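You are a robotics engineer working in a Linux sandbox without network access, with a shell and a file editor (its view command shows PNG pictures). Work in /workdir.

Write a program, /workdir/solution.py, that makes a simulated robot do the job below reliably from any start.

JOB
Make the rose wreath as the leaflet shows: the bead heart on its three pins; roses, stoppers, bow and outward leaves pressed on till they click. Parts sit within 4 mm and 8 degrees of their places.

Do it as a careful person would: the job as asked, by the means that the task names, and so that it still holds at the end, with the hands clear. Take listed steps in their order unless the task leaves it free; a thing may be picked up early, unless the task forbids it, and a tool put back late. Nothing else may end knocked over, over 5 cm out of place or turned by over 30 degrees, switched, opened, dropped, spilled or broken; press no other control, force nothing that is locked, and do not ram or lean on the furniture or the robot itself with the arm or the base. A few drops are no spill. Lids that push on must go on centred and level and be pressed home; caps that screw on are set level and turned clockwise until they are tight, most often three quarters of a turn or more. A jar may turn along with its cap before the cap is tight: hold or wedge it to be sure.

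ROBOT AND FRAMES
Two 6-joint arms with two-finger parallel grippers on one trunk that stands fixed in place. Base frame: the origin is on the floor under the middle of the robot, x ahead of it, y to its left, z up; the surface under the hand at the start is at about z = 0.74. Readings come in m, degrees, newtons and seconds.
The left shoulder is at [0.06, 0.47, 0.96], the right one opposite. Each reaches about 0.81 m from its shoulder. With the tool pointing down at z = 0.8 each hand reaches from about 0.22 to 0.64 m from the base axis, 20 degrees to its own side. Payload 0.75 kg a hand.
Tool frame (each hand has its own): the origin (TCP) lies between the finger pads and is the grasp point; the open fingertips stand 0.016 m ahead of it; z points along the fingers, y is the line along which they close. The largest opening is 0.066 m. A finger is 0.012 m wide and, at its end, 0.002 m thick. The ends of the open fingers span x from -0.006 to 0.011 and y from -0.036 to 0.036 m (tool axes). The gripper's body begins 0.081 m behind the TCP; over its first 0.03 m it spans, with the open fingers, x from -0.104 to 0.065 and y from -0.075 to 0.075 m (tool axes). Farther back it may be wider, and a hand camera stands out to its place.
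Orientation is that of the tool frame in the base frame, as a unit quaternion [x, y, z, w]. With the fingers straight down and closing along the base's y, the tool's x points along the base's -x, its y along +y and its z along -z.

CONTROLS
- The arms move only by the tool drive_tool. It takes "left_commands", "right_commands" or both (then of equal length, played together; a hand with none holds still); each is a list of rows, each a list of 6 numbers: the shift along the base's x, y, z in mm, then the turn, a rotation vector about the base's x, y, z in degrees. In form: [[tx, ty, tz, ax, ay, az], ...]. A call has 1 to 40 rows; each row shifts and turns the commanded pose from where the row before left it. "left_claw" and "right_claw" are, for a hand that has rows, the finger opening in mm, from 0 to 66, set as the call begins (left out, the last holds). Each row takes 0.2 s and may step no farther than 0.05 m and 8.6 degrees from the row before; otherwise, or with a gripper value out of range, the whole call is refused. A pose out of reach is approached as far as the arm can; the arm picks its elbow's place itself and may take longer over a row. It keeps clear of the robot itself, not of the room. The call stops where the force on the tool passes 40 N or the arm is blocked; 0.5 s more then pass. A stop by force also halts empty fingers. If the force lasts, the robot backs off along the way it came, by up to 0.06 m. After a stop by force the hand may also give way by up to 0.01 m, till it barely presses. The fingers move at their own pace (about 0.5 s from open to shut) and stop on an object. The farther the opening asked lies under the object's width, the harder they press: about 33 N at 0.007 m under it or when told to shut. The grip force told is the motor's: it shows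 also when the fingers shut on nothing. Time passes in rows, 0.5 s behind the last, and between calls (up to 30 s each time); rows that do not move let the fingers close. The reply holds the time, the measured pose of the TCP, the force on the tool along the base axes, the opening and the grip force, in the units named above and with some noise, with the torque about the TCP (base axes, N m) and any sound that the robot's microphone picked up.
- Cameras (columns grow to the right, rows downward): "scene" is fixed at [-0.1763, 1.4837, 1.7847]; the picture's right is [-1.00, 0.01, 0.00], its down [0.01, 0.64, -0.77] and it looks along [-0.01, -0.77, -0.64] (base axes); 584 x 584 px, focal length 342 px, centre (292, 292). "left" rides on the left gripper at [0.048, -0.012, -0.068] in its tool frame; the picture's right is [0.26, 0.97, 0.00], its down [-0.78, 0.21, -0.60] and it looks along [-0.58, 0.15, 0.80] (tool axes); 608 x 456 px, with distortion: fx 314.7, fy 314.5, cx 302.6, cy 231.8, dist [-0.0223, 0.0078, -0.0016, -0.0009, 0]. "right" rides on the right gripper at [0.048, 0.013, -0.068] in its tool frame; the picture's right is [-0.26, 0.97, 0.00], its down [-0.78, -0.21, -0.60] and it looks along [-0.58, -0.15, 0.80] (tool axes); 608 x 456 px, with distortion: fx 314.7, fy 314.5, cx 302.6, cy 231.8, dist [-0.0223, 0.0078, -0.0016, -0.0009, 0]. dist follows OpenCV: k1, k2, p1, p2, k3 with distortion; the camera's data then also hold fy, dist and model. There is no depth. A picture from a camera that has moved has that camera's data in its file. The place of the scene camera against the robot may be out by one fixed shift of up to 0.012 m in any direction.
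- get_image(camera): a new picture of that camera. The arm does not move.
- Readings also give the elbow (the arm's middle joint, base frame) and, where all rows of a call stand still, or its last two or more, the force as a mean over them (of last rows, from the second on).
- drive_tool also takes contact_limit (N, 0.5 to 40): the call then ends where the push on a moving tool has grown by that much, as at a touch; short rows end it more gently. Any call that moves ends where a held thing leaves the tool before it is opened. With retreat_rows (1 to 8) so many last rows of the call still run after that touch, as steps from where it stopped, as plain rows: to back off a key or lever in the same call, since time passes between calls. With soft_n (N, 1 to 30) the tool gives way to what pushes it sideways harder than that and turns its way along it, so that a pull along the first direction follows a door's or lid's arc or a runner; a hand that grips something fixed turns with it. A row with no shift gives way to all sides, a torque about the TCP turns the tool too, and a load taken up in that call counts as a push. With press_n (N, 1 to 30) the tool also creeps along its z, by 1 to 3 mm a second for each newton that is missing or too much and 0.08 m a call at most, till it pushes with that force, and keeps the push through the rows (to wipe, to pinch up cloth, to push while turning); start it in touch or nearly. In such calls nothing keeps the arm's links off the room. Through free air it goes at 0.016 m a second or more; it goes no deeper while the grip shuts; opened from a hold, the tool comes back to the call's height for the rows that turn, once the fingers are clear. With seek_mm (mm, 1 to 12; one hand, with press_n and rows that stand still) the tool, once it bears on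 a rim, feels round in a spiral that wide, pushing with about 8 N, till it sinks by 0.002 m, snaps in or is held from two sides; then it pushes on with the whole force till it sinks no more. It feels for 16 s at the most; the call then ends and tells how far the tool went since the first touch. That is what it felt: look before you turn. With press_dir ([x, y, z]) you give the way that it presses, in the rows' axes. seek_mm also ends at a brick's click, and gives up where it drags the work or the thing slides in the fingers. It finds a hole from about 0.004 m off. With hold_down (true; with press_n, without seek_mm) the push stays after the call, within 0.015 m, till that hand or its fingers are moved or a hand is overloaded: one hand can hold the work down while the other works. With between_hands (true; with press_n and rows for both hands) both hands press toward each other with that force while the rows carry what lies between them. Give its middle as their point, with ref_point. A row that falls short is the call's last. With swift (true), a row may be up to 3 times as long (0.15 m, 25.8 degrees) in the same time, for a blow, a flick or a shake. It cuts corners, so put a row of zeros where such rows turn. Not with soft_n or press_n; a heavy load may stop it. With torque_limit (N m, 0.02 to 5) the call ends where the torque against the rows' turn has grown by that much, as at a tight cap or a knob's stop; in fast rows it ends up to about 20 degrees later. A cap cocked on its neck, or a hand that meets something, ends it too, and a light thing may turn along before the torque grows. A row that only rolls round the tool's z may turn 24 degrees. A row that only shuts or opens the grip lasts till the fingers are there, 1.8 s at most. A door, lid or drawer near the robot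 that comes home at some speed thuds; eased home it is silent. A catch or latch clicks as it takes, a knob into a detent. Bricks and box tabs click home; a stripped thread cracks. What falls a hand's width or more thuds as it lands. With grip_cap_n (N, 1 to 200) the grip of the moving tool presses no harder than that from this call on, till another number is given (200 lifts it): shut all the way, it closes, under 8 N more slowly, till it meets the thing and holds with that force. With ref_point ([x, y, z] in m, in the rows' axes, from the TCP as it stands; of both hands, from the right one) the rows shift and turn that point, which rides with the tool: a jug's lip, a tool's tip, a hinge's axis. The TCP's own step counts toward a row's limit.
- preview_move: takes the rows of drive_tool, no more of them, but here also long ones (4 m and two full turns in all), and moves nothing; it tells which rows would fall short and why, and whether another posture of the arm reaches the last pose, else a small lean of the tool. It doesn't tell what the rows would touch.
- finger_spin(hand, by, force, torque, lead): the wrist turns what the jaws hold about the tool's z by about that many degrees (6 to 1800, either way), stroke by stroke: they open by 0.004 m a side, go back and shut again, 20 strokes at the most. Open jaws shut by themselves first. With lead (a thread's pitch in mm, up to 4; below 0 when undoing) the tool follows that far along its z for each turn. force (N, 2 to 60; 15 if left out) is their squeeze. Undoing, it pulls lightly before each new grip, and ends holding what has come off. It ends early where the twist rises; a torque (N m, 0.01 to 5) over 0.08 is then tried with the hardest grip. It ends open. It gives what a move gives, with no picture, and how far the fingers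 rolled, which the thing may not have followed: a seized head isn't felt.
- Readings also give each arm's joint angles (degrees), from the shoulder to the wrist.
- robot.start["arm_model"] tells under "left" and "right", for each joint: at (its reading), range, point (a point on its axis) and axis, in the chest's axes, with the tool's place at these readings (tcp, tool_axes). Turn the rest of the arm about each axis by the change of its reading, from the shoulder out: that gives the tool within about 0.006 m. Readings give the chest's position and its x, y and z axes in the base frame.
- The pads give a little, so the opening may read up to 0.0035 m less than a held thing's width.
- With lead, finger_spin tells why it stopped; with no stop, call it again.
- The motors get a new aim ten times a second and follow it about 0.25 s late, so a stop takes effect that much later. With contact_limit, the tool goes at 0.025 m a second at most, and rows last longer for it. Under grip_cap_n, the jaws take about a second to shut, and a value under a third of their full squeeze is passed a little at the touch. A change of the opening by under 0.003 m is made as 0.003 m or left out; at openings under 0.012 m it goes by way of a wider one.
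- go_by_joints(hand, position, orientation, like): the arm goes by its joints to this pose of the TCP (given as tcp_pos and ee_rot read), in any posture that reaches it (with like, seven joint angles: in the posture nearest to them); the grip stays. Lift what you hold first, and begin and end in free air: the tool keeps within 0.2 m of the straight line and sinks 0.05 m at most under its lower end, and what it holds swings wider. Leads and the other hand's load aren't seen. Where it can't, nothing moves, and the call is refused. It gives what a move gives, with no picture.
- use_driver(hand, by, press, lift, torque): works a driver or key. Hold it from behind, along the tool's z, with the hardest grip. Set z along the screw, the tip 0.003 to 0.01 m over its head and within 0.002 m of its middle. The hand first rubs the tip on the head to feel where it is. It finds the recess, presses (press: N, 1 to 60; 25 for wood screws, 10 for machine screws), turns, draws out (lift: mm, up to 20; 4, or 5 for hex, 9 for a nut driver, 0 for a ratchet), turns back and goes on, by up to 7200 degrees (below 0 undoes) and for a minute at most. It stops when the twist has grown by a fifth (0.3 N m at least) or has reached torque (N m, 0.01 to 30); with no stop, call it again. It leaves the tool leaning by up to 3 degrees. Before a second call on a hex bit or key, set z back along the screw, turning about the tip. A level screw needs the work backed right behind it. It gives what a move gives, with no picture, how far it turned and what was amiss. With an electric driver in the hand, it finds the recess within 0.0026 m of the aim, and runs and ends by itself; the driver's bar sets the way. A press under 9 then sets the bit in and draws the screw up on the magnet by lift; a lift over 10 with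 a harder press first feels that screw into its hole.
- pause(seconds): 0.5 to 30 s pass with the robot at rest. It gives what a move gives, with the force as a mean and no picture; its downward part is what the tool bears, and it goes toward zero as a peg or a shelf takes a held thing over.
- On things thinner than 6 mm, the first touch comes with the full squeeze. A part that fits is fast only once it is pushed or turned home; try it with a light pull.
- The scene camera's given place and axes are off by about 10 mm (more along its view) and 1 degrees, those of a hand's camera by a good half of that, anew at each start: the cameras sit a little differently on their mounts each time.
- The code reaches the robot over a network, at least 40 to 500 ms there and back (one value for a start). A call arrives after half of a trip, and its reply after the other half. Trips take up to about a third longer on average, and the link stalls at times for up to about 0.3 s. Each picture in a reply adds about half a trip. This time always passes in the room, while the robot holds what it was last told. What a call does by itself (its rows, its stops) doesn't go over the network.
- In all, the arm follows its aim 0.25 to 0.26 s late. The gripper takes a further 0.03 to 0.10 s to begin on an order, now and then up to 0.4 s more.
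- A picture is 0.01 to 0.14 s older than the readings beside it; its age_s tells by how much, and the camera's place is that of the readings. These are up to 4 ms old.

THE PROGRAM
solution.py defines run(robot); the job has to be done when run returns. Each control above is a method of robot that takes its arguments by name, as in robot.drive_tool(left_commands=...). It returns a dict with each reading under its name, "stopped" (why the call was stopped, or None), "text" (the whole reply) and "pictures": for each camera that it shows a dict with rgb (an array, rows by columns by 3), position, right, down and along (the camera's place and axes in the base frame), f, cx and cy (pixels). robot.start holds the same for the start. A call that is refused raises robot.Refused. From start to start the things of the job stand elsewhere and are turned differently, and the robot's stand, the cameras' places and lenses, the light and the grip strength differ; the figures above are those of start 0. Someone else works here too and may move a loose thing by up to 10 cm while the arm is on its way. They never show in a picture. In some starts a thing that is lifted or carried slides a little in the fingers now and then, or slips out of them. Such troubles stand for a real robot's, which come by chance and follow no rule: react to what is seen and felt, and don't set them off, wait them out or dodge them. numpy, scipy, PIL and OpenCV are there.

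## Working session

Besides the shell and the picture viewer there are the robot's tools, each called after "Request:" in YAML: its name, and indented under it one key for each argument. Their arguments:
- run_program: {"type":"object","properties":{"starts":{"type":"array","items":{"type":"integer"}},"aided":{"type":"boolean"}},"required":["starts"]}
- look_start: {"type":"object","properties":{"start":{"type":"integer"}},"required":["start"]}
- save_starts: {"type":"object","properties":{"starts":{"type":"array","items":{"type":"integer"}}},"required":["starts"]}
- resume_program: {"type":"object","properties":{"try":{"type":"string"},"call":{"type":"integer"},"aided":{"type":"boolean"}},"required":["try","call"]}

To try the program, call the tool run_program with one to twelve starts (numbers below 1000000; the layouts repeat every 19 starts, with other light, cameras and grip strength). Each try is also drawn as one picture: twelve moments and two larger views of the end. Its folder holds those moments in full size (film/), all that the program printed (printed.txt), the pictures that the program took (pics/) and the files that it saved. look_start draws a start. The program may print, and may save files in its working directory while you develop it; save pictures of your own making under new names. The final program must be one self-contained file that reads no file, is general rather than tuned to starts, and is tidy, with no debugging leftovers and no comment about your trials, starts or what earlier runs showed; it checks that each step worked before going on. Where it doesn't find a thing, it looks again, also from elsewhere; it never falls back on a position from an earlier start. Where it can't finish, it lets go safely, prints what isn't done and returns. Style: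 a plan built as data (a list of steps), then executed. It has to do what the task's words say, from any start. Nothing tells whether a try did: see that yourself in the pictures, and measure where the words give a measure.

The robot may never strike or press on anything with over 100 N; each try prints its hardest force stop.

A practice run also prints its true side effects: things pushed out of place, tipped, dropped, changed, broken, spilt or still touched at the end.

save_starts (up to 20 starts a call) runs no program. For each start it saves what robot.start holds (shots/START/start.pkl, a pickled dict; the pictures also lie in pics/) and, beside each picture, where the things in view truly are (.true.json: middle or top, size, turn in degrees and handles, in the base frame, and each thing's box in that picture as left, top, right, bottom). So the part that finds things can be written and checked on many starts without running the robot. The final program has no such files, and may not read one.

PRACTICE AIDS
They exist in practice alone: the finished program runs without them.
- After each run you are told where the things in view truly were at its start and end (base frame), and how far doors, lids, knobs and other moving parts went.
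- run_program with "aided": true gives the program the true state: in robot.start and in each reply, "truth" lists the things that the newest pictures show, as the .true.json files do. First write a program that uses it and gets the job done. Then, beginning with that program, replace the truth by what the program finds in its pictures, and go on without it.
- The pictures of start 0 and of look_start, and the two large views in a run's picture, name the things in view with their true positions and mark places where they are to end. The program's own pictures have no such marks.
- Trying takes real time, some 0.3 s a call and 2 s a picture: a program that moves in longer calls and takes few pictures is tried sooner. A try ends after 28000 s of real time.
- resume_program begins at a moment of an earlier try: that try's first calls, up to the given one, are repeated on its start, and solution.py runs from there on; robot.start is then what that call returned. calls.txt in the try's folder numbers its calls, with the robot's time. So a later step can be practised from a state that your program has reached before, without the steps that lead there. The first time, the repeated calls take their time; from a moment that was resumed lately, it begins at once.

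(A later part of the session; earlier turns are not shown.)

```bash
cd /workdir; sed -n 700,1130p solution.py
```

```text
        pose, score, _ = fit(sights, pivot @ resting("stopper", rot_x(rad(tilt))), ON_BENCH, (8, 5, 3, 3), pivot)
        for view in views:
            eye, red = apply(inv(pose), view.camera[:3, 3]), blur(view.rgb[..., 0], 0.5) + 1
            mouth, rim = (sample(red, view.project(apply(pose, circle(radius, n=12)))) for radius in (0.001, 0.0055))
            score += 0.3 * max(-eye[2] / norm(eye) - 0.25, 0) * (0.8 - mouth.min() / np.median(rim))
        results.append((score, pose))
    return max(results, key=lambda result: result[0])[1]


def lying_flat(views, kind, point):
    """How a sprig or the bow rests near a point, face up or face down, and how well its outline bears that out."""
    look, results = LOOKS[kind], [Fit(None, 0, 0)]
    sights, reaches = [Sight(view, look.pieces, look.mix) for view in views], (16, 12, 8, 5, 3, 3)
    for _, rough in spot(views, kind, Area.around(point, 0.09), 0.3)[:1]:
        results.append(fit(sights, rough, ON_BENCH, reaches))
        for yaw, pitch in itertools.product(rad([0, -12, 12]), rad([-18, 0, 18])):
            rot = rot_z(yaw) @ rot_y(pitch) @ rot_x(np.pi)
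            results.append(fit(sights, raised(rough @ frame(rot), resting(kind, rot)[2, 3]), ANY_WAY, reaches))
    return best_fit(results)[:2]


class Sight:
    """A shape as one view shows it. It finds the edges of the picture next to the shape's outline."""

    def __init__(self, view, pieces, mix, hidden=0, weight=1.0):
        self.view, self.pieces, self.weight = view, pieces, weight
        self.image = blur(view.rgb @ np.float32(mix), 0.7)
        self.hidden = view.hidden | hidden

    def outline(self, pose):
        """Points of the outline that are in sight, with their pixels and normals."""
        view, points, normals = self.view, [], []
        mask = np.zeros(self.image.shape, np.uint8)
        for piece in self.pieces:
            pixels = view.project(apply(pose, piece))
            a = cv2.convexHull(pixels.astype(np.float32), returnPoints=False)[:, 0]
            b = np.roll(a, -1)
            cv2.fillConvexPoly(mask, np.round(pixels[a] * 16).astype(np.int32), 1, shift=4)
            edges = pixels[b] - pixels[a]
            lengths = norm(edges, axis=1)
            ends = np.cumsum(lengths)
            along = np.arange(1.5, ends[-1], max(3, ends[-1] / 400))
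            i = np.searchsorted(ends, along)
            share = ((ends[i] - along) / lengths[i])[:, None]
            points.append(piece[a[i]] * share + piece[b[i]] * (1 - share))
            normals.append(edges[i, ::-1] * (1, -1) / lengths[i, None])
        points, normals = apply(pose, np.vstack(points)), np.vstack(normals)
        pixels = view.project(points)
        seen = view.inside(pixels, 6) & (sample(mask, pixels + 2.2 * normals) == 0)
        seen &= sample(self.hidden, pixels + 3 * normals) + sample(self.hidden, pixels - 3 * normals) == 0
        return points[seen], pixels[seen], normals[seen]

    def gaps(self, pixels, normals, reach):
        """How far outward the picture's edge lies from each pixel, and whether there is one within reach."""
        steps = np.arange(-reach - 2, reach + 2.1, 0.5)
        profile = sample(self.image, pixels[:, None] + steps[:, None] * normals[:, None])
        fall, steps = profile[:, :-4] - profile[:, 4:], steps[2:-2]
        best = (fall * np.exp(-0.5 * (steps / reach) ** 2)).argmax(1)
        top = fall[np.arange(len(fall)), best]
        weights = np.clip(fall - 0.5 * top[:, None], 0, None) * (abs(steps - steps[best, None]) <= 2.5)
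        return weights @ steps / (weights.sum(1) + 1e-9), (top > 3.5) & (abs(steps[best]) < reach)


def fit(sights, pose, spread=ON_BENCH, reaches=(12, 8, 5, 3, 3), pivot=None):
    """Move a pose till the outlines lie on the pictures' edges.

    Spread tells how far it is likely to be off along and about the axes of the pivot (its own frame if none)."""
    pivot = pose if pivot is None else pivot
    rest, x = inv(pivot) @ pose, np.zeros(6)
    for reach in reaches:
        rows, misses, hits = [np.eye(6)], [-x], []
        for sight in sights:
            points, pixels, normals = sight.outline(pose)
            gaps, found = sight.gaps(pixels, normals, reach)
            slopes = np.stack([((sight.view.project(points + d * 1e-5) - pixels) * normals).sum(1) * 1e5
                               for d in pivot[:3, :3].T], 1)
            levers = (points - pivot[:3, 3]) @ pivot[:3, :3] - x[:3] * spread[:3]
            weights = found * sight.weight / 2 / np.hypot(1, gaps / (0.25 * reach + 0.3))
            rows.append(np.c_[slopes, np.cross(levers, slopes)] * spread * weights[:, None])
            misses.append(gaps * weights)
            hits.append(found * np.exp(-0.5 * (gaps / 1.6) ** 2))
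        x = x + np.linalg.lstsq(np.vstack(rows), np.concatenate(misses), rcond=None)[0]
        pose = pivot @ twist(x * spread) @ rest
    hits = np.concatenate(hits)
    return Fit(pose, hits.sum() / (len(hits) + 2), len(hits))


def best_fit(results):
    return max(results, key=lambda result: result.quality)


def fit_turned(sights, pose, spread=ON_BENCH):
    """Like fit, for a shape whose turn about its axis is unknown."""
    pose = fit(sights, pose, spread * (1, 1, 1, 1, 1, 1e-3), (16, 12, 12)).pose
    tries = [fit(sights, pose @ level(0, 0, 0, yaw), spread, (8, 4)) for yaw in rad(np.arange(0, 360, 10))]
    tries.sort(key=lambda result: -result.quality)
    return best_fit(fit(sights, result.pose, spread, (6, 4, 3)) for result in tries[:4])


def texture(view):
    grey = np.log(blur(view.rgb.sum(2), 1.0) + 20)
    detail = grey - blur(grey, 5)
    return np.clip(128 + 50 * detail / np.sqrt(blur(detail ** 2, 7) + 0.02 ** 2), 0, 255).astype(np.uint8)


def follow_texture(before, pieces, grip, now, spread, pivot):
    """Where a held part is in the tool's frame now, by how its markings have moved since the view before."""
    mask = cv2.erode(before.cover(pieces, before.tool @ grip) & (1 - before.fingers), disc(15))
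    images = texture(before), texture(now)
    old = cv2.goodFeaturesToTrack(images[0], 90, 0.02, 7, mask=mask, blockSize=7)
    if old is None or len(old) < 12:
        return Fit(grip, 0.0, 0)
    new, found, _ = cv2.calcOpticalFlowPyrLK(*images, old, None, winSize=(19, 19), maxLevel=2)
    to_part = inv(before.tool @ grip)
    eye, rays = apply(to_part, before.camera[:3, 3]), before.rays(old[:, 0]) @ to_part[:3, :3].T
    faces = ConvexHull(np.vstack(pieces)).equations
    slopes = rays @ faces[:, :3].T
    depths = np.where(slopes < 0, -(faces[:, :3] @ eye + faces[:, 3]) / np.minimum(slopes, -1e-9), 0).max(1) + 0.002
    points = apply(inv(pivot) @ grip, eye + rays * depths[:, None])

    def misses(x):
        return (now.project(apply(now.tool @ pivot @ twist(x * spread), points)) - new[:, 0]) * found

    x = np.zeros(6)
    for scale in (6.0, 1.0):
        x = least_squares(lambda x: np.r_[misses(x).ravel() / 1.5, x], x, loss="cauchy", f_scale=scale).x
    agreeing = (norm(misses(x), axis=1) < 1.5) & (found[:, 0] > 0)
    return Fit(pivot @ twist(x * spread) @ inv(pivot) @ grip, agreeing.mean(), len(old))


# ---------------------------------------------------------------- room for the hand, and ways to hold a part

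BENCH = Area((0.1, -0.62), (0.86, 0.8))
PINCH = np.array([0.0025, 0, 0.010])
HOVER = 0.055
LEANS = (-25, -10, 0, 8, 16, 22, 27, 32, 37, 42, 48)
DECK_EDGE, DECK_TOP = 0.18, 0.84
LEAFLET_WIDTH, LEAFLET_HEIGHT, LEAFLET_LEAN = 0.42, 0.27, rad(30)
FORM_POSTS = [(x, y, radius, 0.018) for radius, places in [
    (0.091, mirrored((70, 77))), (0.075, mirrored((15, 45))), (0.07, mirrored((-40, 0))), (0.039, mirrored((-88, 0))),
    (0.017, mirrored((-122, 0)))] for x, y in places]

# How a part is handled: its bulk as upright posts (x, y, radius, top), the width and height of the place where it
# is pinched, the opening to come down with, and the hand's best heading against the part (none if it is round).
Grasp = namedtuple("Grasp", "posts width height opening heading")
ROSE_GRASP = Grasp([(0, 0, 0.0225, 0.04)], 0.045, 0.026, 0.06, None)
GRASPS = {
    "red rose": ROSE_GRASP, "cream rose": ROSE_GRASP, "pink rose": ROSE_GRASP,
    "stopper": Grasp([(0, 0, 0.009, 0.02)], 0.018, 0.014, 0.033, None),
    "leaf sprig": Grasp([(0, 0, 0.008, 0.019)] + [(x, y, 0.013, 0.011) for x, y in mirrored((20, 10), (35, 12))],
                        0.016, 0.012, 0.034, 0),
    "bow": Grasp([(0, 0, 0.009, 0.02)] + [(x, y, 0.013, 0.012) for x, y in mirrored((0, 18), (0, 32), (-28, 13))],
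                 0.018, 0.013, 0.034, 90),
    "bead heart": Grasp([(x, y, *size) for x, y, _ in BEAD_MIDDLES for size in ((0.0072, 0.011), (0.005, 0.015))]
                        + [(x, y, 0.0077, 0.003) for x, y in PINS], 0.015, 0.0098, 0.03, None),
}


@functools.cache
def hand_points(side, opening):
    """Points on the outside of a hand, in the tool's frame."""
    tip, root = FINGER[:4], FINGER[4:8]
    levels = [tip + (root - tip) * share for share in (0, 0.08, 0.18, 0.27, 0.36, 0.46, 0.58, 0.75, 1)]
    finger = np.vstack(levels + [(level[1] + level[3]) / 2 for level in levels]) + (0, opening / 2, 0)
    lens = 13 if side == "right" else -13
    body = [box((-28, 0, 28), range(-75, 76, 25), (-81,)), box((-30, 30), (-75, 0, 75), (-125,))]
    camera = box((35, 65), (lens - 18, lens, lens + 18), (-68, -82, -100))
    back = [box((-104, -80, -55), (-30, 0, 30), (-92,)), box((-104,), (-30, 0, 30), (-100, -110, -122, -135, -150))]
    return np.vstack([finger, finger * (1, -1, 1), *body, camera, *back])


def hand_shape(side, opening):
    """A hand as convex pieces: its two fingers, and all that lies behind them."""
    points = hand_points(side, opening)
    fingers = [(FINGER + (0, opening / 2, 0)) * (1, way, 1) for way in (1, -1)]
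    return fingers + [np.vstack([points[points[:, 2] < -0.06], box((-30, 30), (-45, 45), (-55, -230))])]


def posts_at(posts, pose):
    return [(*apply(pose, (x, y, 0))[:2], radius, pose[2, 3] - TABLE + top) for x, y, radius, top in posts]


class Obstacles:
    """Upright posts and the leaning leaflet. For each level it holds the distance to the nearest post."""

    STEP, LEVELS, FAR = 0.002, 36, 0.03

    def __init__(self, posts, leaflet):
        self.leaflet = leaflet
        self.field = np.full((self.LEVELS, *BENCH.points.shape[:2]), self.FAR, np.float32)
        for x, y, radius, top in posts:
            (i, k), (j, m) = BENCH.cells(np.array([x, y]) + np.array([[-1], [1]]) * (radius + self.FAR))
            gap = norm(BENCH.points[i:k, j:m] - (x, y), axis=2) - radius
            own = self.field[:min(int(top / self.STEP) + 1, self.LEVELS - 1), i:k, j:m]
            np.minimum(own, gap, out=own)

    def clearance(self, poses, points):
        """For each pose, the least distance of these points of it from any obstacle."""
        x, y, z = np.moveaxis(poses[..., :3, :3] @ points.T + poses[..., :3, 3:], -2, 0)
        levels = np.clip(np.floor((z - TABLE) / self.STEP), 0, self.LEVELS - 1)
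        cells = [levels, (x - BENCH.low[0]) / CELL, (y - BENCH.low[1]) / CELL]
        gaps = np.minimum(map_coordinates(self.field, cells, order=1, mode="nearest"), 3 * (z - TABLE))
        if self.leaflet is not None:
            x, y, z = np.moveaxis(apply(inv(self.leaflet), np.stack([x, y, z], -1)), -1, 0)
            ahead = z * np.sin(LEAFLET_LEAN) - x * np.cos(LEAFLET_LEAN)
            gaps = np.minimum(gaps, np.max([ahead, abs(y) - LEAFLET_WIDTH / 2, z - LEAFLET_HEIGHT], 0) - 0.006)
        return gaps.min(-1)


def deck_clearance(told_poses, points):
    """The room to the front of the robot's own deck, from which the arms keep off."""
    x, _, z = np.moveaxis(told_poses[..., :3, :3] @ points.T + told_poses[..., :3, 3:], -2, 0)
    return np.maximum(x - DECK_EDGE, z - DECK_TOP).min(-1)


def hover(tools):
    """The poses above these and back along the fingers, from which their grasp points are in good view."""
    return frame(tools[..., :3, :3], tools[..., :3, 3] + HOVER * ((0, 0, 1) - tools[..., :3, 2] * (1, 1, 0)))


def pinching(point, heading, lean, roll=0.0):
    return tool_pose(point, heading, lean, roll) @ frame(pos=-PINCH)


@functools.cache
def holds(kind):
    """The tool's poses in the part's frame by which it may be held, and what speaks against each.

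    The bead heart is pinched between two beads that lie abreast of its centre of mass, so that it hangs level."""
    grasp, ways = GRASPS[kind], []
    if kind == "bead heart":
        for one, other in zip(BEAD_MIDDLES, np.roll(BEAD_MIDDLES, 1, 0)):
            (x, y, _), along = (one + other) / 2, (other - one) / norm(other - one)
            lever = abs((BEAD_MIDDLES.mean(0) - (x, y, 0)) @ along)
            for way, lean, roll in itertools.product((1, -1), (-10, 0, 10, 20), (-14, -7, 0, 7, 14)):
                if lever < 0.025:
                    point, heading = (x, y, grasp.height + abs(roll) / 7000), np.arctan2(*way * along[1::-1])
                    ways.append((pinching(point, heading, rad(lean), rad(roll)),
                                 (lever / 0.015) ** 2 + (lean / 15) ** 2 + (roll / 10) ** 2))
    else:
        for heading in [0] if is_round(kind) else range(0, 360, 15):
            askew = 0 if is_round(kind) else abs((heading - grasp.heading + 90) % 180 - 90)
            ways += [(pinching((0, 0, grasp.height + 0.0025 * (askew > 20)), rad(heading), rad(lean)),
                      ((lean - 4) / 18) ** 2 + min(askew / 15, 2.5) ** 2) for lean in LEANS]
    return np.array([pose for pose, _ in ways]), np.array([cost for _, cost in ways])


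def is_round(kind):
    return GRASPS[kind].heading is None and kind != "bead heart"


def turns(count):
    return np.array([level(0, 0, 0, yaw) for yaw in np.arange(count) * 2 * np.pi / count])


def effort(arm, tools, opening, obstacles):
    """What speaks against each of these tool poses: joints near their ends, a twisted forearm, little room."""
    margin = np.minimum(arm.margin(tools), arm.margin(hover(tools)))
    joints, points = arm.joints_for(tools), hand_points(arm.side, opening)
    cost = (joints[..., 3] / rad(22)) ** 2 + 3 * np.clip(1 - margin / rad(18), 0, 1) ** 2
    cost += 10 * np.clip(1 - margin / rad(4), 0, 1) ** 2
    cost[(margin < 0) | (cost > 16)] = np.inf
    able = np.isfinite(cost)
    for some in np.array_split(np.argwhere(able), able.sum() // 2000 + 1):
        some = tuple(some.T)
        for gaps, least in ((obstacles.clearance(tools[some], points), -0.007),
                            (deck_clearance(arm.forward(joints[some]), points), 0.0)):
            cost[some] += np.where(gaps > least, (np.clip(0.008 - gaps, 0, 1) / 0.0033) ** 2, np.inf)
    return cost


# ---------------------------------------------------------------- what stands on the bench

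STOCK = {"red rose": 2, "cream rose": 3, "pink rose": 6, "bead heart": 1, "leaf sprig": 4, "bow": 1, "stopper": 3}
CALIBRATION_VIEWS = [  # turn, lean, range and sideways offset
    (0, 0, 0.26, 0), (50, -5, 0.24, 0), (90, 0, 0.28, 0), (25, 22, 0.2, 0.05), (0, 35, 0.2, 0),
    (-25, 22, 0.2, -0.05), (-90, 0, 0.28, 0), (-50, -5, 0.24, 0), (0, -20, 0.22, 0), (20, 5, 0.18, -0.05)]
SURVEY_VIEWS = {"right": [(0.45, -0.13, 5), (0.45, -0.36, 5), (0.23, -0.36, 0), (0.23, -0.12, 0)],
                "left": [(0.46, 0.2, 5), (0.48, 0.5, 5), (0.23, 0.5, 0), (0.23, 0.22, 0)]}
SAFE_HEIGHT = TABLE + 0.105
MAT_TINTS = (-9, 0.14), (-0.08, 0.3)


def home_for(form):
    """Where the form is to be kept: where it stands, but in easy reach and with room for the bow before the deck."""
    x = apply(form, (*BOW_PEG, 0))[0] - DECK_EDGE
    return shifted(form, (np.clip(x, 0.055, 0.085) - x, 0, 0))


class Part:
    """A part of the wreath. Slot is its pose on the form once it is there. If not sure, it may have tipped over."""

    def __init__(self, kind, pose, sure=True):
        self.kind, self.pose, self.sure, self.slot = kind, pose, sure, None
        self.look, self.grasp = LOOKS[kind], GRASPS[kind]

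    @property
    def middle(self):
        return apply(self.pose, np.mean(self.grasp.posts, 0)[:3] * (1, 1, 0))

    def lie_about(self, pose):
        """Take the upright pose that covers much the same part of the bench as this one."""
        self.pose = level(*apply(pose, (0, 0, 0.8 * self.grasp.height))[:2], TABLE, np.arctan2(*pose[1::-1, 0]))


class Bench:
    """The two arms and what their cameras have found."""

    def __init__(self, robot):
        self.robot = robot
        self.arms = [Arm(robot, side) for side in HANDS]
        self.form = self.form_home = self.leaflet = self.bare = None
        self.parts, self.clutter = [], []
        self.busy, self.doubts, self.surveys = set(self.arms), [], 0

    @property
    def placed(self):
        return [part for part in self.parts if part.slot is not None]

    # -- moving about

    def obstacles(self, without=None):
        posts = list(self.clutter)
        if self.form is not None:
            posts += posts_at(FORM_POSTS + [(x, y, 0.0025, top) for x, y, _, top in GREEN_PEGS]
                              + [(x, y, 0.002, PIN_TOP) for x, y in PINS], self.form)
        for part in self.others(without):
            posts += posts_at(part.grasp.posts, self.place_of(part))
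        return Obstacles(posts, self.leaflet)

    def travel(self, arm, pose, hang=0.02, **options):
        """Take the tool up, across and down to a pose. Hang is how far a load reaches below the tool."""
        for other in self.busy - {arm}:
            self.park(other)
        self.busy.add(arm)
        here, lowest = arm.pose, SAFE_HEIGHT + hang - 0.02
        first, last = (arm.eased(raised(m, max(lowest - m[2, 3], 0))) for m in (here, pose))
        if norm(pose[:2, 3] - here[:2, 3]) < 0.012 and norm(turn_between(here, pose)) < rad(12):
            stopped = arm.glide(pose, **options)
        else:
            path = arm.line(here, first, 0.03) + self.crossing(arm, first, last)
            if norm(arm.eased(pose) - pose) > 0.001:  # a long swing may overshoot: near full reach, aim the rest anew
                stopped = arm.follow(path) or arm.glide(pose, 0.025, **options)
            else:
                stopped = arm.follow(path + arm.line(last, pose, 0.025), **options)
        if stopped:
            raise Trouble(f"the {arm.side} arm was stopped on its way")

    def crossing(self, arm, first, last):
        """A swing from one pose to another, drawn in toward the shoulder where the leaflet is in the way."""
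        q0, q1 = arm.joints_for(first), arm.joints_for(last)
        n = int(max(distance(first, last) / 0.035, abs(q1 - q0).max() / rad(8))) + 1
        obstacles, shares = Obstacles([], self.leaflet), np.arange(1, n + 1) / n
        for inward in (0, 0.04, 0.08, 0.12):
            poses = np.array([arm.pose_at(q0 + (q1 - q0) * t) for t in shares])
            poses[:, 2, 3] = first[2, 3] + (last[2, 3] - first[2, 3]) * shares
            outward = poses[:, :2, 3] - arm.shoulder[:2]
            poses[:, :2, 3] -= outward / norm(outward, axis=1)[:, None] * (inward * np.sin(np.pi * shares))[:, None]
            if n < 3 or obstacles.clearance(poses[:-1], hand_points(arm.side, 0.066)).min() > 0.008:
                break
        return [*arm.joints_for(arm.eased(poses[:-1])), q1]

    def park(self, arm):
        side = np.sign(arm.shoulder[1])
        self.busy = {arm}
        self.travel(arm, tool_pose((0.3, 0.42 * side, 0.98), rad(-12) * side, 0))
        self.busy = set()

    def view_from(self, arm, point, turn=0, lean=0, far=0.24, aside=0, shoot=True):
        """Take a picture of a point from about this far; turn and lean are in degrees. None if out of reach."""
        pose = tool_pose((0, 0, 0), arm.bearing(point) + rad(turn), rad(lean))
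        camera = pose @ arm.mount
        pose[:3, 3] = point + pose[:3, 1] * aside - camera[:3, :3] @ (0, -0.22, 0.975) * far - camera[:3, 3]
        pose[2, 3] = max(pose[2, 3], SAFE_HEIGHT)
        obstacles = Obstacles([], self.leaflet)
        for back in np.arange(0, 0.25, 0.01):
            there = shifted(pose, rot_z(arm.bearing(point)) @ (-back, 0, 0))
            if arm.margin(there) > 0.2 and obstacles.clearance(there, hand_points(arm.side, 0.066)) > 0.01:
                self.travel(arm, there, rest=3, claw=0.066)
                return arm.look() if shoot else None
        return None

    # -- the form

    def calibrate(self):
        """Learn how each arm and its camera truly stand. It begins anew if the form is moved meanwhile."""
        guesses = [guess_form(View(arm, self.robot.start["pictures"][arm.side])) for arm in self.arms]
        for least in (6, 6, 4):
            form = self.study_form(self.seek_form(guesses), least)
            if form is not None:
                self.form, self.form_home = form, home_for(form)
                return
            guesses = []
            for arm in self.arms:
                arm.set_errors(np.zeros(18))
        raise Trouble("the cameras could not be calibrated on the form")

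    def seek_form(self, guesses):
        """The form's rough pose: the best of these guesses, or of further ones from above the bench."""
        for arm, (x, y, lean) in [(arm, place) for arm in self.arms for place in SURVEY_VIEWS[arm.side][::-1]]:
            if any(score >= 6 for _, score in guesses):
                break
            self.travel(arm, tool_pose((x, y / 2, 1.03), 0, rad(lean)), rest=3)
            guesses = guesses + [guess_form(arm.look())]
        form, score = max(guesses, key=lambda guess: guess[1])
        if score < 4:
            raise Trouble("the heart form was not found")
        return form

    def study_form(self, form, least):
        """Fit both arms to the form's pegs from many sides. Returns the form's pose if enough views agree on it."""
        views = []
        for arm in self.arms:
            for number, way in enumerate(CALIBRATION_VIEWS):
                view = self.view_from(arm, apply(form, (0.02, 0, 0.03)), *way)
                if view is not None and match_pegs(view, form, 70) >= 6:
                    views.append(view)
                if views and number in (0, 2, len(CALIBRATION_VIEWS) - 1):
                    form = adjust(self.arms, views, form)
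            misfits = np.array([np.median(norm(peg_gaps(view, form), axis=1)) for view in views])
            if sum(view.arm is arm for view in views) < least or (misfits > 1.2).sum() > 6 - least:
                return None
        return form if max(abs(arm.errors / ERROR_SPREAD).max() for arm in self.arms) < 27 / least else None

    def place_of(self, part):
        return part.pose if part.slot is None else self.form @ part.slot

    def others(self, part):
        return [other for other in self.parts if other is not part]

    def cover(self, view, parts):
```

```bash
cd /workdir; sed -n 1130,1560p solution.py
```

```text
    def cover(self, view, parts):
        """Mask of what these parts cover in a view."""
        mask = np.zeros_like(view.fingers)
        for part in parts:
            mask |= view.cover(part.look.pieces, self.place_of(part))
        return cv2.dilate(mask, disc(5))

    def locate_form(self, views, slot, without=None):
        """Take up the form's place anew, from its outline and its free pegs, above all the one at this slot."""
        def stands_at(peg, pose):
            return norm(peg.mean(0)[:2] - pose[:2, 3]) < 0.005

        free = [peg for peg in PEG_SHAPES if not any(stands_at(peg, part.slot) for part in self.placed)]
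        own = [peg for peg in free if stands_at(peg, slot)]
        outlines, pegs = [], []
        for view in views:
            hidden = self.cover(view, self.others(without))
            outlines.append(Sight(view, FORM, LOOKS["form"].mix, hidden, 0.3))
            pegs += [Sight(view, some, (-1, 0, 0), hidden, weight) for some, weight in ((free, 1), (own, 2)) if some]
        spread = np.array([0.003, 0.003, 1e-5, 1e-4, 1e-4, 0.01])
        for shift in [(0, 0, 0), *circle(0.011, n=6)]:
            rough = fit(outlines, shifted(self.form, shift), spread, (20, 12), self.form @ slot)
            result = fit(outlines + pegs, rough.pose, spread, (8, 5, 3, 3), rough.pose @ slot)
            if result.quality > 0.6:
                self.form = result.pose
                return True
        return False

    def find_form(self, views):
        """Find the form again, even if it has been moved far."""
        if not self.locate_form(views, np.eye(4)):
            for _, pose in spot(views, "form", Area.around(self.form[:3, 3], 0.35), 0.3)[:1]:
                outlines = [Sight(view, FORM, LOOKS["form"].mix) for view in views]
                self.form = fit(outlines, pose, reaches=(16, 12, 8)).pose
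                self.locate_form(views, np.eye(4))
        if distance(self.form, self.form_home) > 0.045:
            self.form_home = home_for(self.form)

    # -- the loose parts

    def survey(self):
        """Look over the whole bench, and list the loose parts and whatever else is in the way."""
        views, aside = [], (0, 0.04, -0.04)[self.surveys % 3]
        self.surveys += 1
        for arm in self.arms[::-1]:
            for x, y, lean in SURVEY_VIEWS[arm.side]:
                pose = tool_pose((x, y + aside * np.sign(y), 1.03), rad(-12) * np.sign(y), rad(lean))
                self.travel(arm, pose, rest=3, claw=0.066)
                views.append(arm.look())
        self.find_form(views)
        self.parts = self.placed
        for view in views:
            view.hide(self.cover(view, self.placed))
        self.take_stock(views)
        self.map_clutter(views)

    def take_stock(self, views):
        """Add the likeliest candidates till each kind is complete.

        Last come mere strays, and those that lie far off or off the work mat or have given trouble there before."""
        mat = BENCH.plan(views, [view.tinted((-0.2, 0.14), (-0.08, 0.08)) - 0.5 for view in views], 0)[0] > 0
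        mat = cv2.morphologyEx(mat.astype(np.uint8), cv2.MORPH_OPEN, disc(15))
        away = cv2.distanceTransform(1 - mat, cv2.DIST_L2, 5) * CELL

        def off_mat(part):
            return away[BENCH.cells(part.middle)] > 0.07

        def doubt(part):
            failures = sum(other.kind == part.kind and norm(other.middle - part.middle) < 0.02 for other in self.doubts)
            far = min(norm((part.middle - arm.shoulder)[:2]) for arm in self.arms) > 0.7
            return failures + (not part.sure) + 2 * far + 4 * off_mat(part)

        found = {kind: self.candidates(views, kind, BENCH, 0.6) for kind in STOCK}
        for doubtful, (kind, count) in itertools.product((False, True), STOCK.items()):
            if doubtful and self.count(kind) < count and kind != "bead heart":
                found[kind] += [part for part in self.strays(views, kind) if not off_mat(part)]
            for part in sorted(found[kind], key=doubt):
                if self.count(kind) < count and (doubtful or not doubt(part)) and self.is_new(part):
                    part.sure = not doubtful or kind == "bead heart" or (is_round(kind) and off_mat(part))
                    self.parts.append(part)

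    def count(self, kind):
        return sum(part.kind == kind for part in self.parts)

    def unknown(self, view):
        """Mask of the pixels that show neither the mat, nor the form, nor a listed part."""
        known = cv2.dilate(self.cover(view, self.parts) | view.cover(FORM, self.form), disc(13))
        return (1 - view.tinted(*MAT_TINTS)) * (1 - known)

    def strays(self, views, kind):
        """Unlisted things with a kind's size and some of its colour: they may be parts that have tipped over."""
        look, masks = LOOKS[kind], [self.unknown(view) for view in views]
        total, count = BENCH.plan(views, [mask - 0.5 for mask in masks], look.plane / 1.4)
        masks = [mask * view.tinted(look.warm, look.green) for mask, view in zip(masks, views)]
        coloured = BENCH.plan(views, masks, look.plane / 1.4)[0]
        share = blur(coloured / np.maximum(count, 1), 0.3 * GRASPS[kind].width / CELL)
        matches = [(score * min(share[BENCH.cells(pose[:3, 3])], 0.3), pose)
                   for score, pose in best_matches(BENCH, total / np.maximum(count, 1), stencils(kind), 0.5)]
        return [Part(kind, pose, False) for score, pose in sorted(matches, key=lambda match: -match[0]) if score > 0.03]

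    def is_new(self, part, without=None):
        """Whether no listed loose part is at this place already. Others may lie inside the bead heart."""
        rivals = [other for other in self.others(without)
                  if other.slot is None and (other.kind == "bead heart") == (part.kind == "bead heart")]
        return all(norm(part.middle - other.middle) > (0.034 if "rose" in other.kind else 0.022) for other in rivals)

    def candidates(self, views, kind, area, least):
        """Upright parts of a kind that stand free of the form, the likeliest first."""
        look, found = LOOKS[kind], []
        form = hull(apply(self.form, np.vstack(FORM) * 0.93)[:, :2])
        for group in [views] if kind == "bead heart" else [[view] for view in views]:
            matches = spot(group, kind, area, least * (0.7 if kind == "bead heart" else 1))
            sights = [Sight(view, look.pieces, look.mix) for view in group] if matches else []
            for score, pose in matches:
                if look.turns > 1:
                    pose, quality, _ = fit(sights, pose, reaches=(12, 6, 4))
                    score *= quality
                if score > 0.6 * least and cv2.pointPolygonTest(form, pose[:2, 3].tolist(), False) < 0:
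                    found.append((score, Part(kind, pose)))
        return [part for _, part in sorted(found, key=lambda match: -match[0])]

    def map_clutter(self, views):
        """Map the bare mat. The leaflet is told by its long front edge; other unknown things count as obstacles."""
        total, count = BENCH.plan(views, [view.tinted(*MAT_TINTS) for view in views], 0)
        self.bare = cv2.morphologyEx((total > 0.5).astype(np.uint8), cv2.MORPH_OPEN, disc(3))
        strip, patterns = box((0, 24), (-500 * LEAFLET_WIDTH, 500 * LEAFLET_WIDTH), (0,)), []
        for yaw in rad(np.arange(-24, 25, 2)):
            inner = footprint([strip], yaw)
            band = cv2.dilate(inner | footprint([strip - (0.024, 0, 0)], yaw), np.ones((1, 17))) - inner
            patterns.append((yaw, (inner / inner.sum() - band / band.sum()).astype(np.float32)))
        matches = best_matches(BENCH, (0.5 - self.bare) * (count > 0), patterns, 0.5)
        farthest = BENCH.points[-1, 0, 0] - 0.1
        self.leaflet = next((pose for _, pose in matches if self.form[0, 3] < pose[0, 3] < farthest), None)
        strange = BENCH.plan(views, [self.unknown(view) for view in views], 0)[0]
        ground = cv2.morphologyEx(1 - self.bare, cv2.MORPH_OPEN, np.ones((65, 65)))
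        clutter = cv2.erode(((strange > count - 0.5) & (count > 0) & (ground == 0)).astype(np.uint8), disc(5))
        self.clutter = [(x, y, 0.007, 0.05) for x, y in BENCH.points[::4, ::4][clutter[::4, ::4] > 0]]


# ---------------------------------------------------------------- handling the parts

Step = namedtuple("Step", "kind slot peg")
Move = namedtuple("Move", "cost arm part tool spot")
RELAY_COST = 5.0
SPARE_OPENING = 0.006
SPRIG_ROOM = 0.075
ROLLS = rad(np.linspace(-13.5, 13.5, 19))
ROLL_ALLOWANCE = rad(1.5)  # a sprig held from behind rolls a little in the fingers as it goes on its peg
# Where a part that lies face down is pinched to turn it over, and along which of its axes the fingers close.
FACE_DOWN_PINCHES = {"leaf sprig": ((-0.003, 0, 0.012), 1), "bow": ((-0.002, 0.03, 0.0095), 0)}
EYELETS = np.array([(x, y, 0) for x, y in PINS])

# How far a part is likely to be off, along and about three axes, after each of these things.
SHUTTING = np.array([0.002, 0.002, 0.0003, 0.005, 0.005, 0.06])
SLIDING = np.array([0.0002, 0.0002, 0.002, 0.001, 0.001, 0.001])
TIPPING = np.array([0.0005, 0.0002, 0.002, 0.005, 0.1, 0.03])
ROLLING = np.array([0.002, 0.0004, 0.0015, 0.001, 0.001, 0.0001])
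PRESENTING = np.array([0.003, 0.003, 0.003, 0.001, 0.001, 0.0001])
CARRYING = np.array([0.003, 0.003, 0.003, 0.04, 0.04, 0.03])
PRESSING = np.array([0.001, 0.001, 0.0005, 0.005, 0.005, 0.2])


class Held:
    """A part in a hand. Grip is the part's pose in the tool's frame."""

    def __init__(self, arm, part, view):
        self.arm, self.part, self.first_view = arm, part, view
        self.grip = self.first_grip = self.rolled = inv(view.tool) @ part.pose
        self.roll_scores = []

    @property
    def pose(self):
        return self.arm.pose @ self.grip

    @property
    def pieces(self):
        return self.flattened(self.grip)

    @property
    def hang(self):
        """How far the part reaches below the tool."""
        return self.arm.pose[2, 3] - apply(self.pose, np.vstack([*self.pieces, (0, 0, 0)]))[:, 2].min()

    @property
    def tilt(self):
        """How far the part has turned in the fingers since they shut."""
        return norm(turn_between(self.first_grip, self.grip))

    @property
    def there(self):
        return self.arm.read("grip_width") > 0.35 * self.part.grasp.width

    @property
    def masked(self):
        """Whether the camera looks from so far behind a sprig's socket that it sees too little of the leaves."""
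        return self.part.kind == "leaf sprig" and (inv(self.first_grip) @ self.arm.mount)[0, 3] < -0.058

    def flattened(self, grip):
        """The part's shape under the squeeze of the fingers, if it lies so in them."""
        pieces, ratio = self.part.look.pieces, (self.arm.read("grip_width") + 0.0009) / self.part.grasp.width
        return pieces if pieces is BEADS else squashed(pieces, grip[1, :3], min(ratio, 1))

    def feel(self):
        if not self.there:
            raise Trouble(f"the {self.part.kind} slipped out of the fingers")

    def measure(self):
        """Find the part's exact place in the fingers as they have just shut on it."""
        view, rose = self.first_view, self.part.look.pieces is ROSE
        sights = [Sight(view, self.pieces, self.part.look.mix)]
        result = fit(sights, self.pose, SHUTTING)
        if rose and result.quality < 0.72:
            result = best_fit([result, fit_turned(sights, self.pose, SHUTTING)])
        if result.quality > 0.4:
            self.grip = self.first_grip = self.rolled = inv(view.tool) @ result.pose

    def seen_by(self, helper):
        """A view of the part by the other hand."""
        self.arm.settle()
        view = helper.look()
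        hand = hand_shape(self.arm.side, self.arm.read("grip_width"))
        view.hide(cv2.dilate(view.cover(hand, self.arm.pose), disc(9)))
        return view

    def check(self, view):
        """Take up from a view how far the part has slid or tipped in the fingers. Returns how well the view agrees."""
        self.feel()
        up = self.first_grip[:3, 2]
        ahead = np.cross((0, 1, 0), up)
        pivot = frame(np.c_[ahead, np.cross(up, ahead), up], apply(self.first_grip, (0, 0, self.part.grasp.height)))
        if self.part.grasp.heading is not None and not self.masked:
            self.read_roll(view, view.tool, ROLLING)
        slid, tipped = (self.refit(view, self.rolled, pivot, spread) for spread in (SLIDING, TIPPING))
        result = tipped if tipped.quality > slid.quality + 0.15 else slid
        if result.quality > 0.3:
            self.grip = result.pose
        elif distance(result.pose, self.grip) > 0.005:
            raise Trouble(f"the {self.part.kind} has moved in the fingers")
        return result.quality

    def read_roll(self, view, tool, spread):
        """Find the roll about the socket that suits all views best; each roll is squeezed differently."""
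        sight, scores = Sight(view, None, self.part.look.mix), []
        grip = shifted(self.first_grip, (0, -self.first_grip[1, 3], 0))
        for roll in ROLLS:
            start = grip @ level(0, 0, 0, roll)
            sight.pieces = self.flattened(start)
            scores.append(fit([sight], tool @ start, spread, (8, 5, 3), tool @ frame(pos=grip[:3, 3])).quality)
        self.roll_scores.append(scores)
        weights = np.exp(np.mean(self.roll_scores, 0) / 0.02)
        self.rolled = grip @ level(0, 0, 0, weights @ ROLLS / weights.sum())

    def refit(self, view, start, pivot, spread):
        if self.part.look.pieces is ROSE:
            return follow_texture(self.first_view, self.pieces, start, view, spread, pivot)
        sights = [Sight(view, self.flattened(start), self.part.look.mix)]
        tries = {slide: fit(sights, view.tool @ start @ level(0, 0, slide, 0), spread, (8, 5, 3, 3), view.tool @ pivot)
                 for slide in (0, -0.005, 0.005, -0.01)}
        best = tries[max(tries, key=lambda slide: tries[slide].quality - 30 * abs(slide))]
        return best._replace(pose=inv(view.tool) @ best.pose)

    def under_deck(self, pose):
        """How far the part would have to come out from this pose to be clear of the robot's deck."""
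        return max(DECK_EDGE + 0.005 - apply(pose, np.vstack(self.pieces))[:, 0].min(), 0)

    def cover(self, view):
        return cv2.dilate(view.cover(self.pieces, self.pose), disc(9))


class Search:
    """The odds of where a peg truly is, against where it was seen."""

    OFFSETS = np.stack(np.meshgrid(*[np.arange(-12, 13) * 0.0005] * 2, [0.0], indexing="ij"), -1)[:, :, 0]

    def __init__(self):
        far = norm(self.OFFSETS, axis=2)
        self.odds = np.exp(-0.5 * (far / 0.001) ** 2) + 0.03 * np.exp(-0.5 * (far / 0.0025) ** 2)

    def aim(self):
        return self.OFFSETS.reshape(-1, 3)[blur(self.odds, 2).argmax()]

    def missed(self, offset):
        self.odds *= 1 - 0.85 * np.exp(-(norm(self.OFFSETS[..., :2] - offset[:2], axis=2) / 0.0014) ** 4)


class Worker(Bench):
    """Plans and carries out the steps."""

    def __init__(self, robot):
        super().__init__(robot)
        self.part = self.held = self.aim = None
        self.bad_aims, self.flaws, self.stale = [], [], True

    # -- planning

    def effort(self, arm, tools, opening, obstacles):
        """The effort at these tool poses, raised for those that are like one at which this arm has failed."""
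        cost = effort(arm, tools, opening, obstacles)
        for bad in [tool for other, tool in self.bad_aims if other is arm]:
            gaps = tools - bad
            cost += 3 * ((norm(gaps[..., :3, 3], axis=-1) < 0.02) & (norm(gaps[..., :3, :3], axis=(-1, -2)) < 0.6))
        return cost

    def efforts(self, arm, kind, poses, opening, obstacles, count):
        """For each pose of a part and each hold: the least effort, and the tool's pose for it."""
        ways, costs = holds(kind)
        tools = np.array(poses)[:, None, None] @ turns(count if is_round(kind) else 1)[:, None] @ ways
        cost = self.effort(arm, tools, opening, obstacles) + costs / 2
        return cost.min(1), np.take_along_axis(tools, cost.argmin(1)[:, None, :, None, None], 1)[:, 0]

    def choose(self, step, loose):
        """The best next move toward a step: one of these parts straight to its place, or to a spot for a new grasp."""
        kind, grasp = step.kind, GRASPS[step.kind]
        moves, picks, seat = [], {}, self.form @ step.slot
        for part in loose:
            obstacles = self.obstacles(part)
            for arm in self.arms:
                pick, tools = self.efforts(arm, kind, [part.pose], grasp.opening, obstacles, 36)
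                place, ends = self.efforts(arm, kind, [seat], grasp.width + SPARE_OPENING, obstacles, 48)
                if kind == "bead heart":  # the far side stays free for the other hand to watch from
                    place[(ends - self.form)[..., 1, 3] * arm.shoulder[1] < 0] = np.inf
                picks[part, arm] = pick[0], tools[0], place[0]
                best = (pick + place).argmin()
                moves.append(Move((pick + place).min(), arm, part, tools[0, best], None))
        if moves and min(move.cost for move in moves) > RELAY_COST + 1 and kind != "bead heart":
            moves += self.relays(kind, picks)
        move = min(moves, key=lambda move: move.cost, default=None)
        if move is None or not np.isfinite(move.cost):
            self.doubts += loose
            raise Trouble(f"no {kind} is in sight and in reach")
        return move

    def free_spots(self, posts, obstacles, front=DECK_EDGE):
        """Poses on the bare mat, clear of all else, at which a part with this bulk may be put down."""
        cells = BENCH.points[::8, ::8][cv2.erode(cv2.dilate(self.bare, disc(41)), disc(77))[::8, ::8] > 0]
        cells = cells[cells[:, 0] > front]
        cells = cells[np.argsort(np.max([norm(cells - arm.shoulder[:2], axis=1) for arm in self.arms], 0))]
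        poses = np.array([level(x, y, TABLE, 0) for x, y in cells])[:, None] @ turns(1 if len(posts) == 1 else 8)
        rings = np.vstack([circle(r, 0.006, 12) + (x, y, 0) for x, y, radius, _ in posts for r in (radius / 3, radius)])
        free = (obstacles.clearance(poses, rings) > 0.012) & (deck_clearance(poses, rings) > 0.012)
        return poses[free][:100 if len(posts) == 1 else 240]

    def relays(self, kind, picks):
        grasp, obstacles, moves = GRASPS[kind], self.obstacles(), []
        spots = self.free_spots(grasp.posts, obstacles)
        if not len(spots):
            return moves
        there = {arm: self.efforts(arm, kind, spots, grasp.opening, obstacles, 18)[0] for arm in self.arms}
        onward = np.min([(there[arm] + place).min(1) for (_, arm), (_, _, place) in picks.items()], 0)
        for (part, arm), (pick, tools, _) in picks.items():
            costs = pick + there[arm] + onward[:, None]
            i, best = np.unravel_index(costs.argmin(), costs.shape)
            moves.append(Move(RELAY_COST + 0.7 * costs[i, best], arm, part, tools[best], spots[i]))
        return moves

    def best_pose(self, held, pose, opening):
        """The pose itself, or for a round part that turn of it which suits the hand best."""
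        poses = pose @ turns(72 if is_round(held.part.kind) else 1)
        costs = self.effort(held.arm, poses @ inv(held.grip), opening, self.obstacles(held.part))
        if not np.isfinite(costs.min()):
            raise Trouble(f"the {held.part.kind} can't be put there as it is held")
        return poses[costs.argmin()]

    # -- picking up and putting down

    def inspect(self, view, part):
        """Measure a loose part's pose from a near view; it may have been moved a little."""
        view.hide(self.cover(view, self.placed))
        look = part.look
        sights = [Sight(view, look.pieces, look.mix)]
        area = Area.around(part.pose[:3, 3], 0.06)
        near = [] if look.pieces is BEADS else self.candidates([view], part.kind, area, 0.45)
        for pose in [other.pose for other in near if self.is_new(other, part)][:2] + [part.pose]:
            result = fit_turned(sights, pose) if look.pieces is ROSE else fit(sights, pose)
            if result.quality > 0.6 and result.seen > 15:
                part.pose = result.pose if look.pieces is not STOPPER else frame(pos=result.pose[:3, 3])
                return
        raise Trouble(f"the {part.kind} is no longer where it was")

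    def reach_down(self, arm, tool, claw=None):
        """Bring the open fingers exactly to a pose just below them. Returns whether they got there."""
        for trust in (1, 0.6, 0.6, 0.6):
            touched = arm.nudge(tool, PINCH, trust=trust, claw=claw) or arm.read("ft_force")[2] > 15
            miss = apply(arm.pose, PINCH) - apply(tool, PINCH)
            if touched:
                arm.relax()
            if touched or norm(miss) < 0.0018:
                break
        return norm(miss) < 0.0045 and miss[2] < 0.0028

    def take(self, arm, part, tool):
        """Bring the open fingers down to this pose and shut them on a part."""
        self.aim, claw = (arm, tool), None
        stopped = arm.glide(raised(tool, 0.016), 0.012)
        if part.kind == "bead heart" and not stopped:  # only half shut do the fingers get down past the eyelets
            self.reach_down(arm, raised(tool, 0.004))
            claw = part.grasp.width + SPARE_OPENING
        if stopped or not self.reach_down(arm, tool, claw):
            raise Trouble(f"the fingers did not get down to the {part.kind}")
        arm.send([], rest=4, claw=0)
        view = arm.look()
        if not 0.5 * part.grasp.width < arm.read("grip_width") < part.grasp.width + 0.003:
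            raise Trouble(f"the fingers did not close on the {part.kind}")
        across = view.tool[:3, 1] * (1, 1, 0)
        part.pose = shifted(part.pose, across * (across @ (apply(view.tool, PINCH) - apply(tool, PINCH))))
        self.held = Held(arm, part, view)
        return self.held

    def pick(self, arm, part, tool):
        """Take an upright part. Returns None if it stands so far from where it was that a new plan is needed."""
        planned, self.aim = part.pose, (arm, tool)
        self.travel(arm, hover(tool), claw=part.grasp.opening)
        self.inspect(arm.look(), part)
        if norm((part.pose - planned)[:2, 3]) > 0.012:
            return None
        tool = shifted(tool, (part.pose - planned)[:3, 3]) if is_round(part.kind) else part.pose @ inv(planned) @ tool
        held = self.take(arm, part, tool)
        held.measure()
        self.draw_out(held)
        return held

    def draw_out(self, held):
        """Draw a part out from under the deck or the wreath's leaves, so that it catches on nothing as it is lifted."""
        arm, points = held.arm, np.vstack(held.pieces)
        if held.under_deck(held.pose):
            arm.glide(shifted(arm.pose, (held.under_deck(held.pose) + 0.003, 0, 0.01)), 0.005)
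        leaves = [post for part in self.placed if part.kind == "leaf sprig"
                  for post in posts_at(part.grasp.posts, self.place_of(part))]
        if Obstacles(leaves, None).clearance(raised(held.pose, 0.01), points) < 0.025:
            obstacles, shifts = self.obstacles(held.part), box(range(-32, 33, 8), range(-32, 33, 8), (6,))
            tools = np.array([shifted(arm.pose, shift) for shift in shifts])
```

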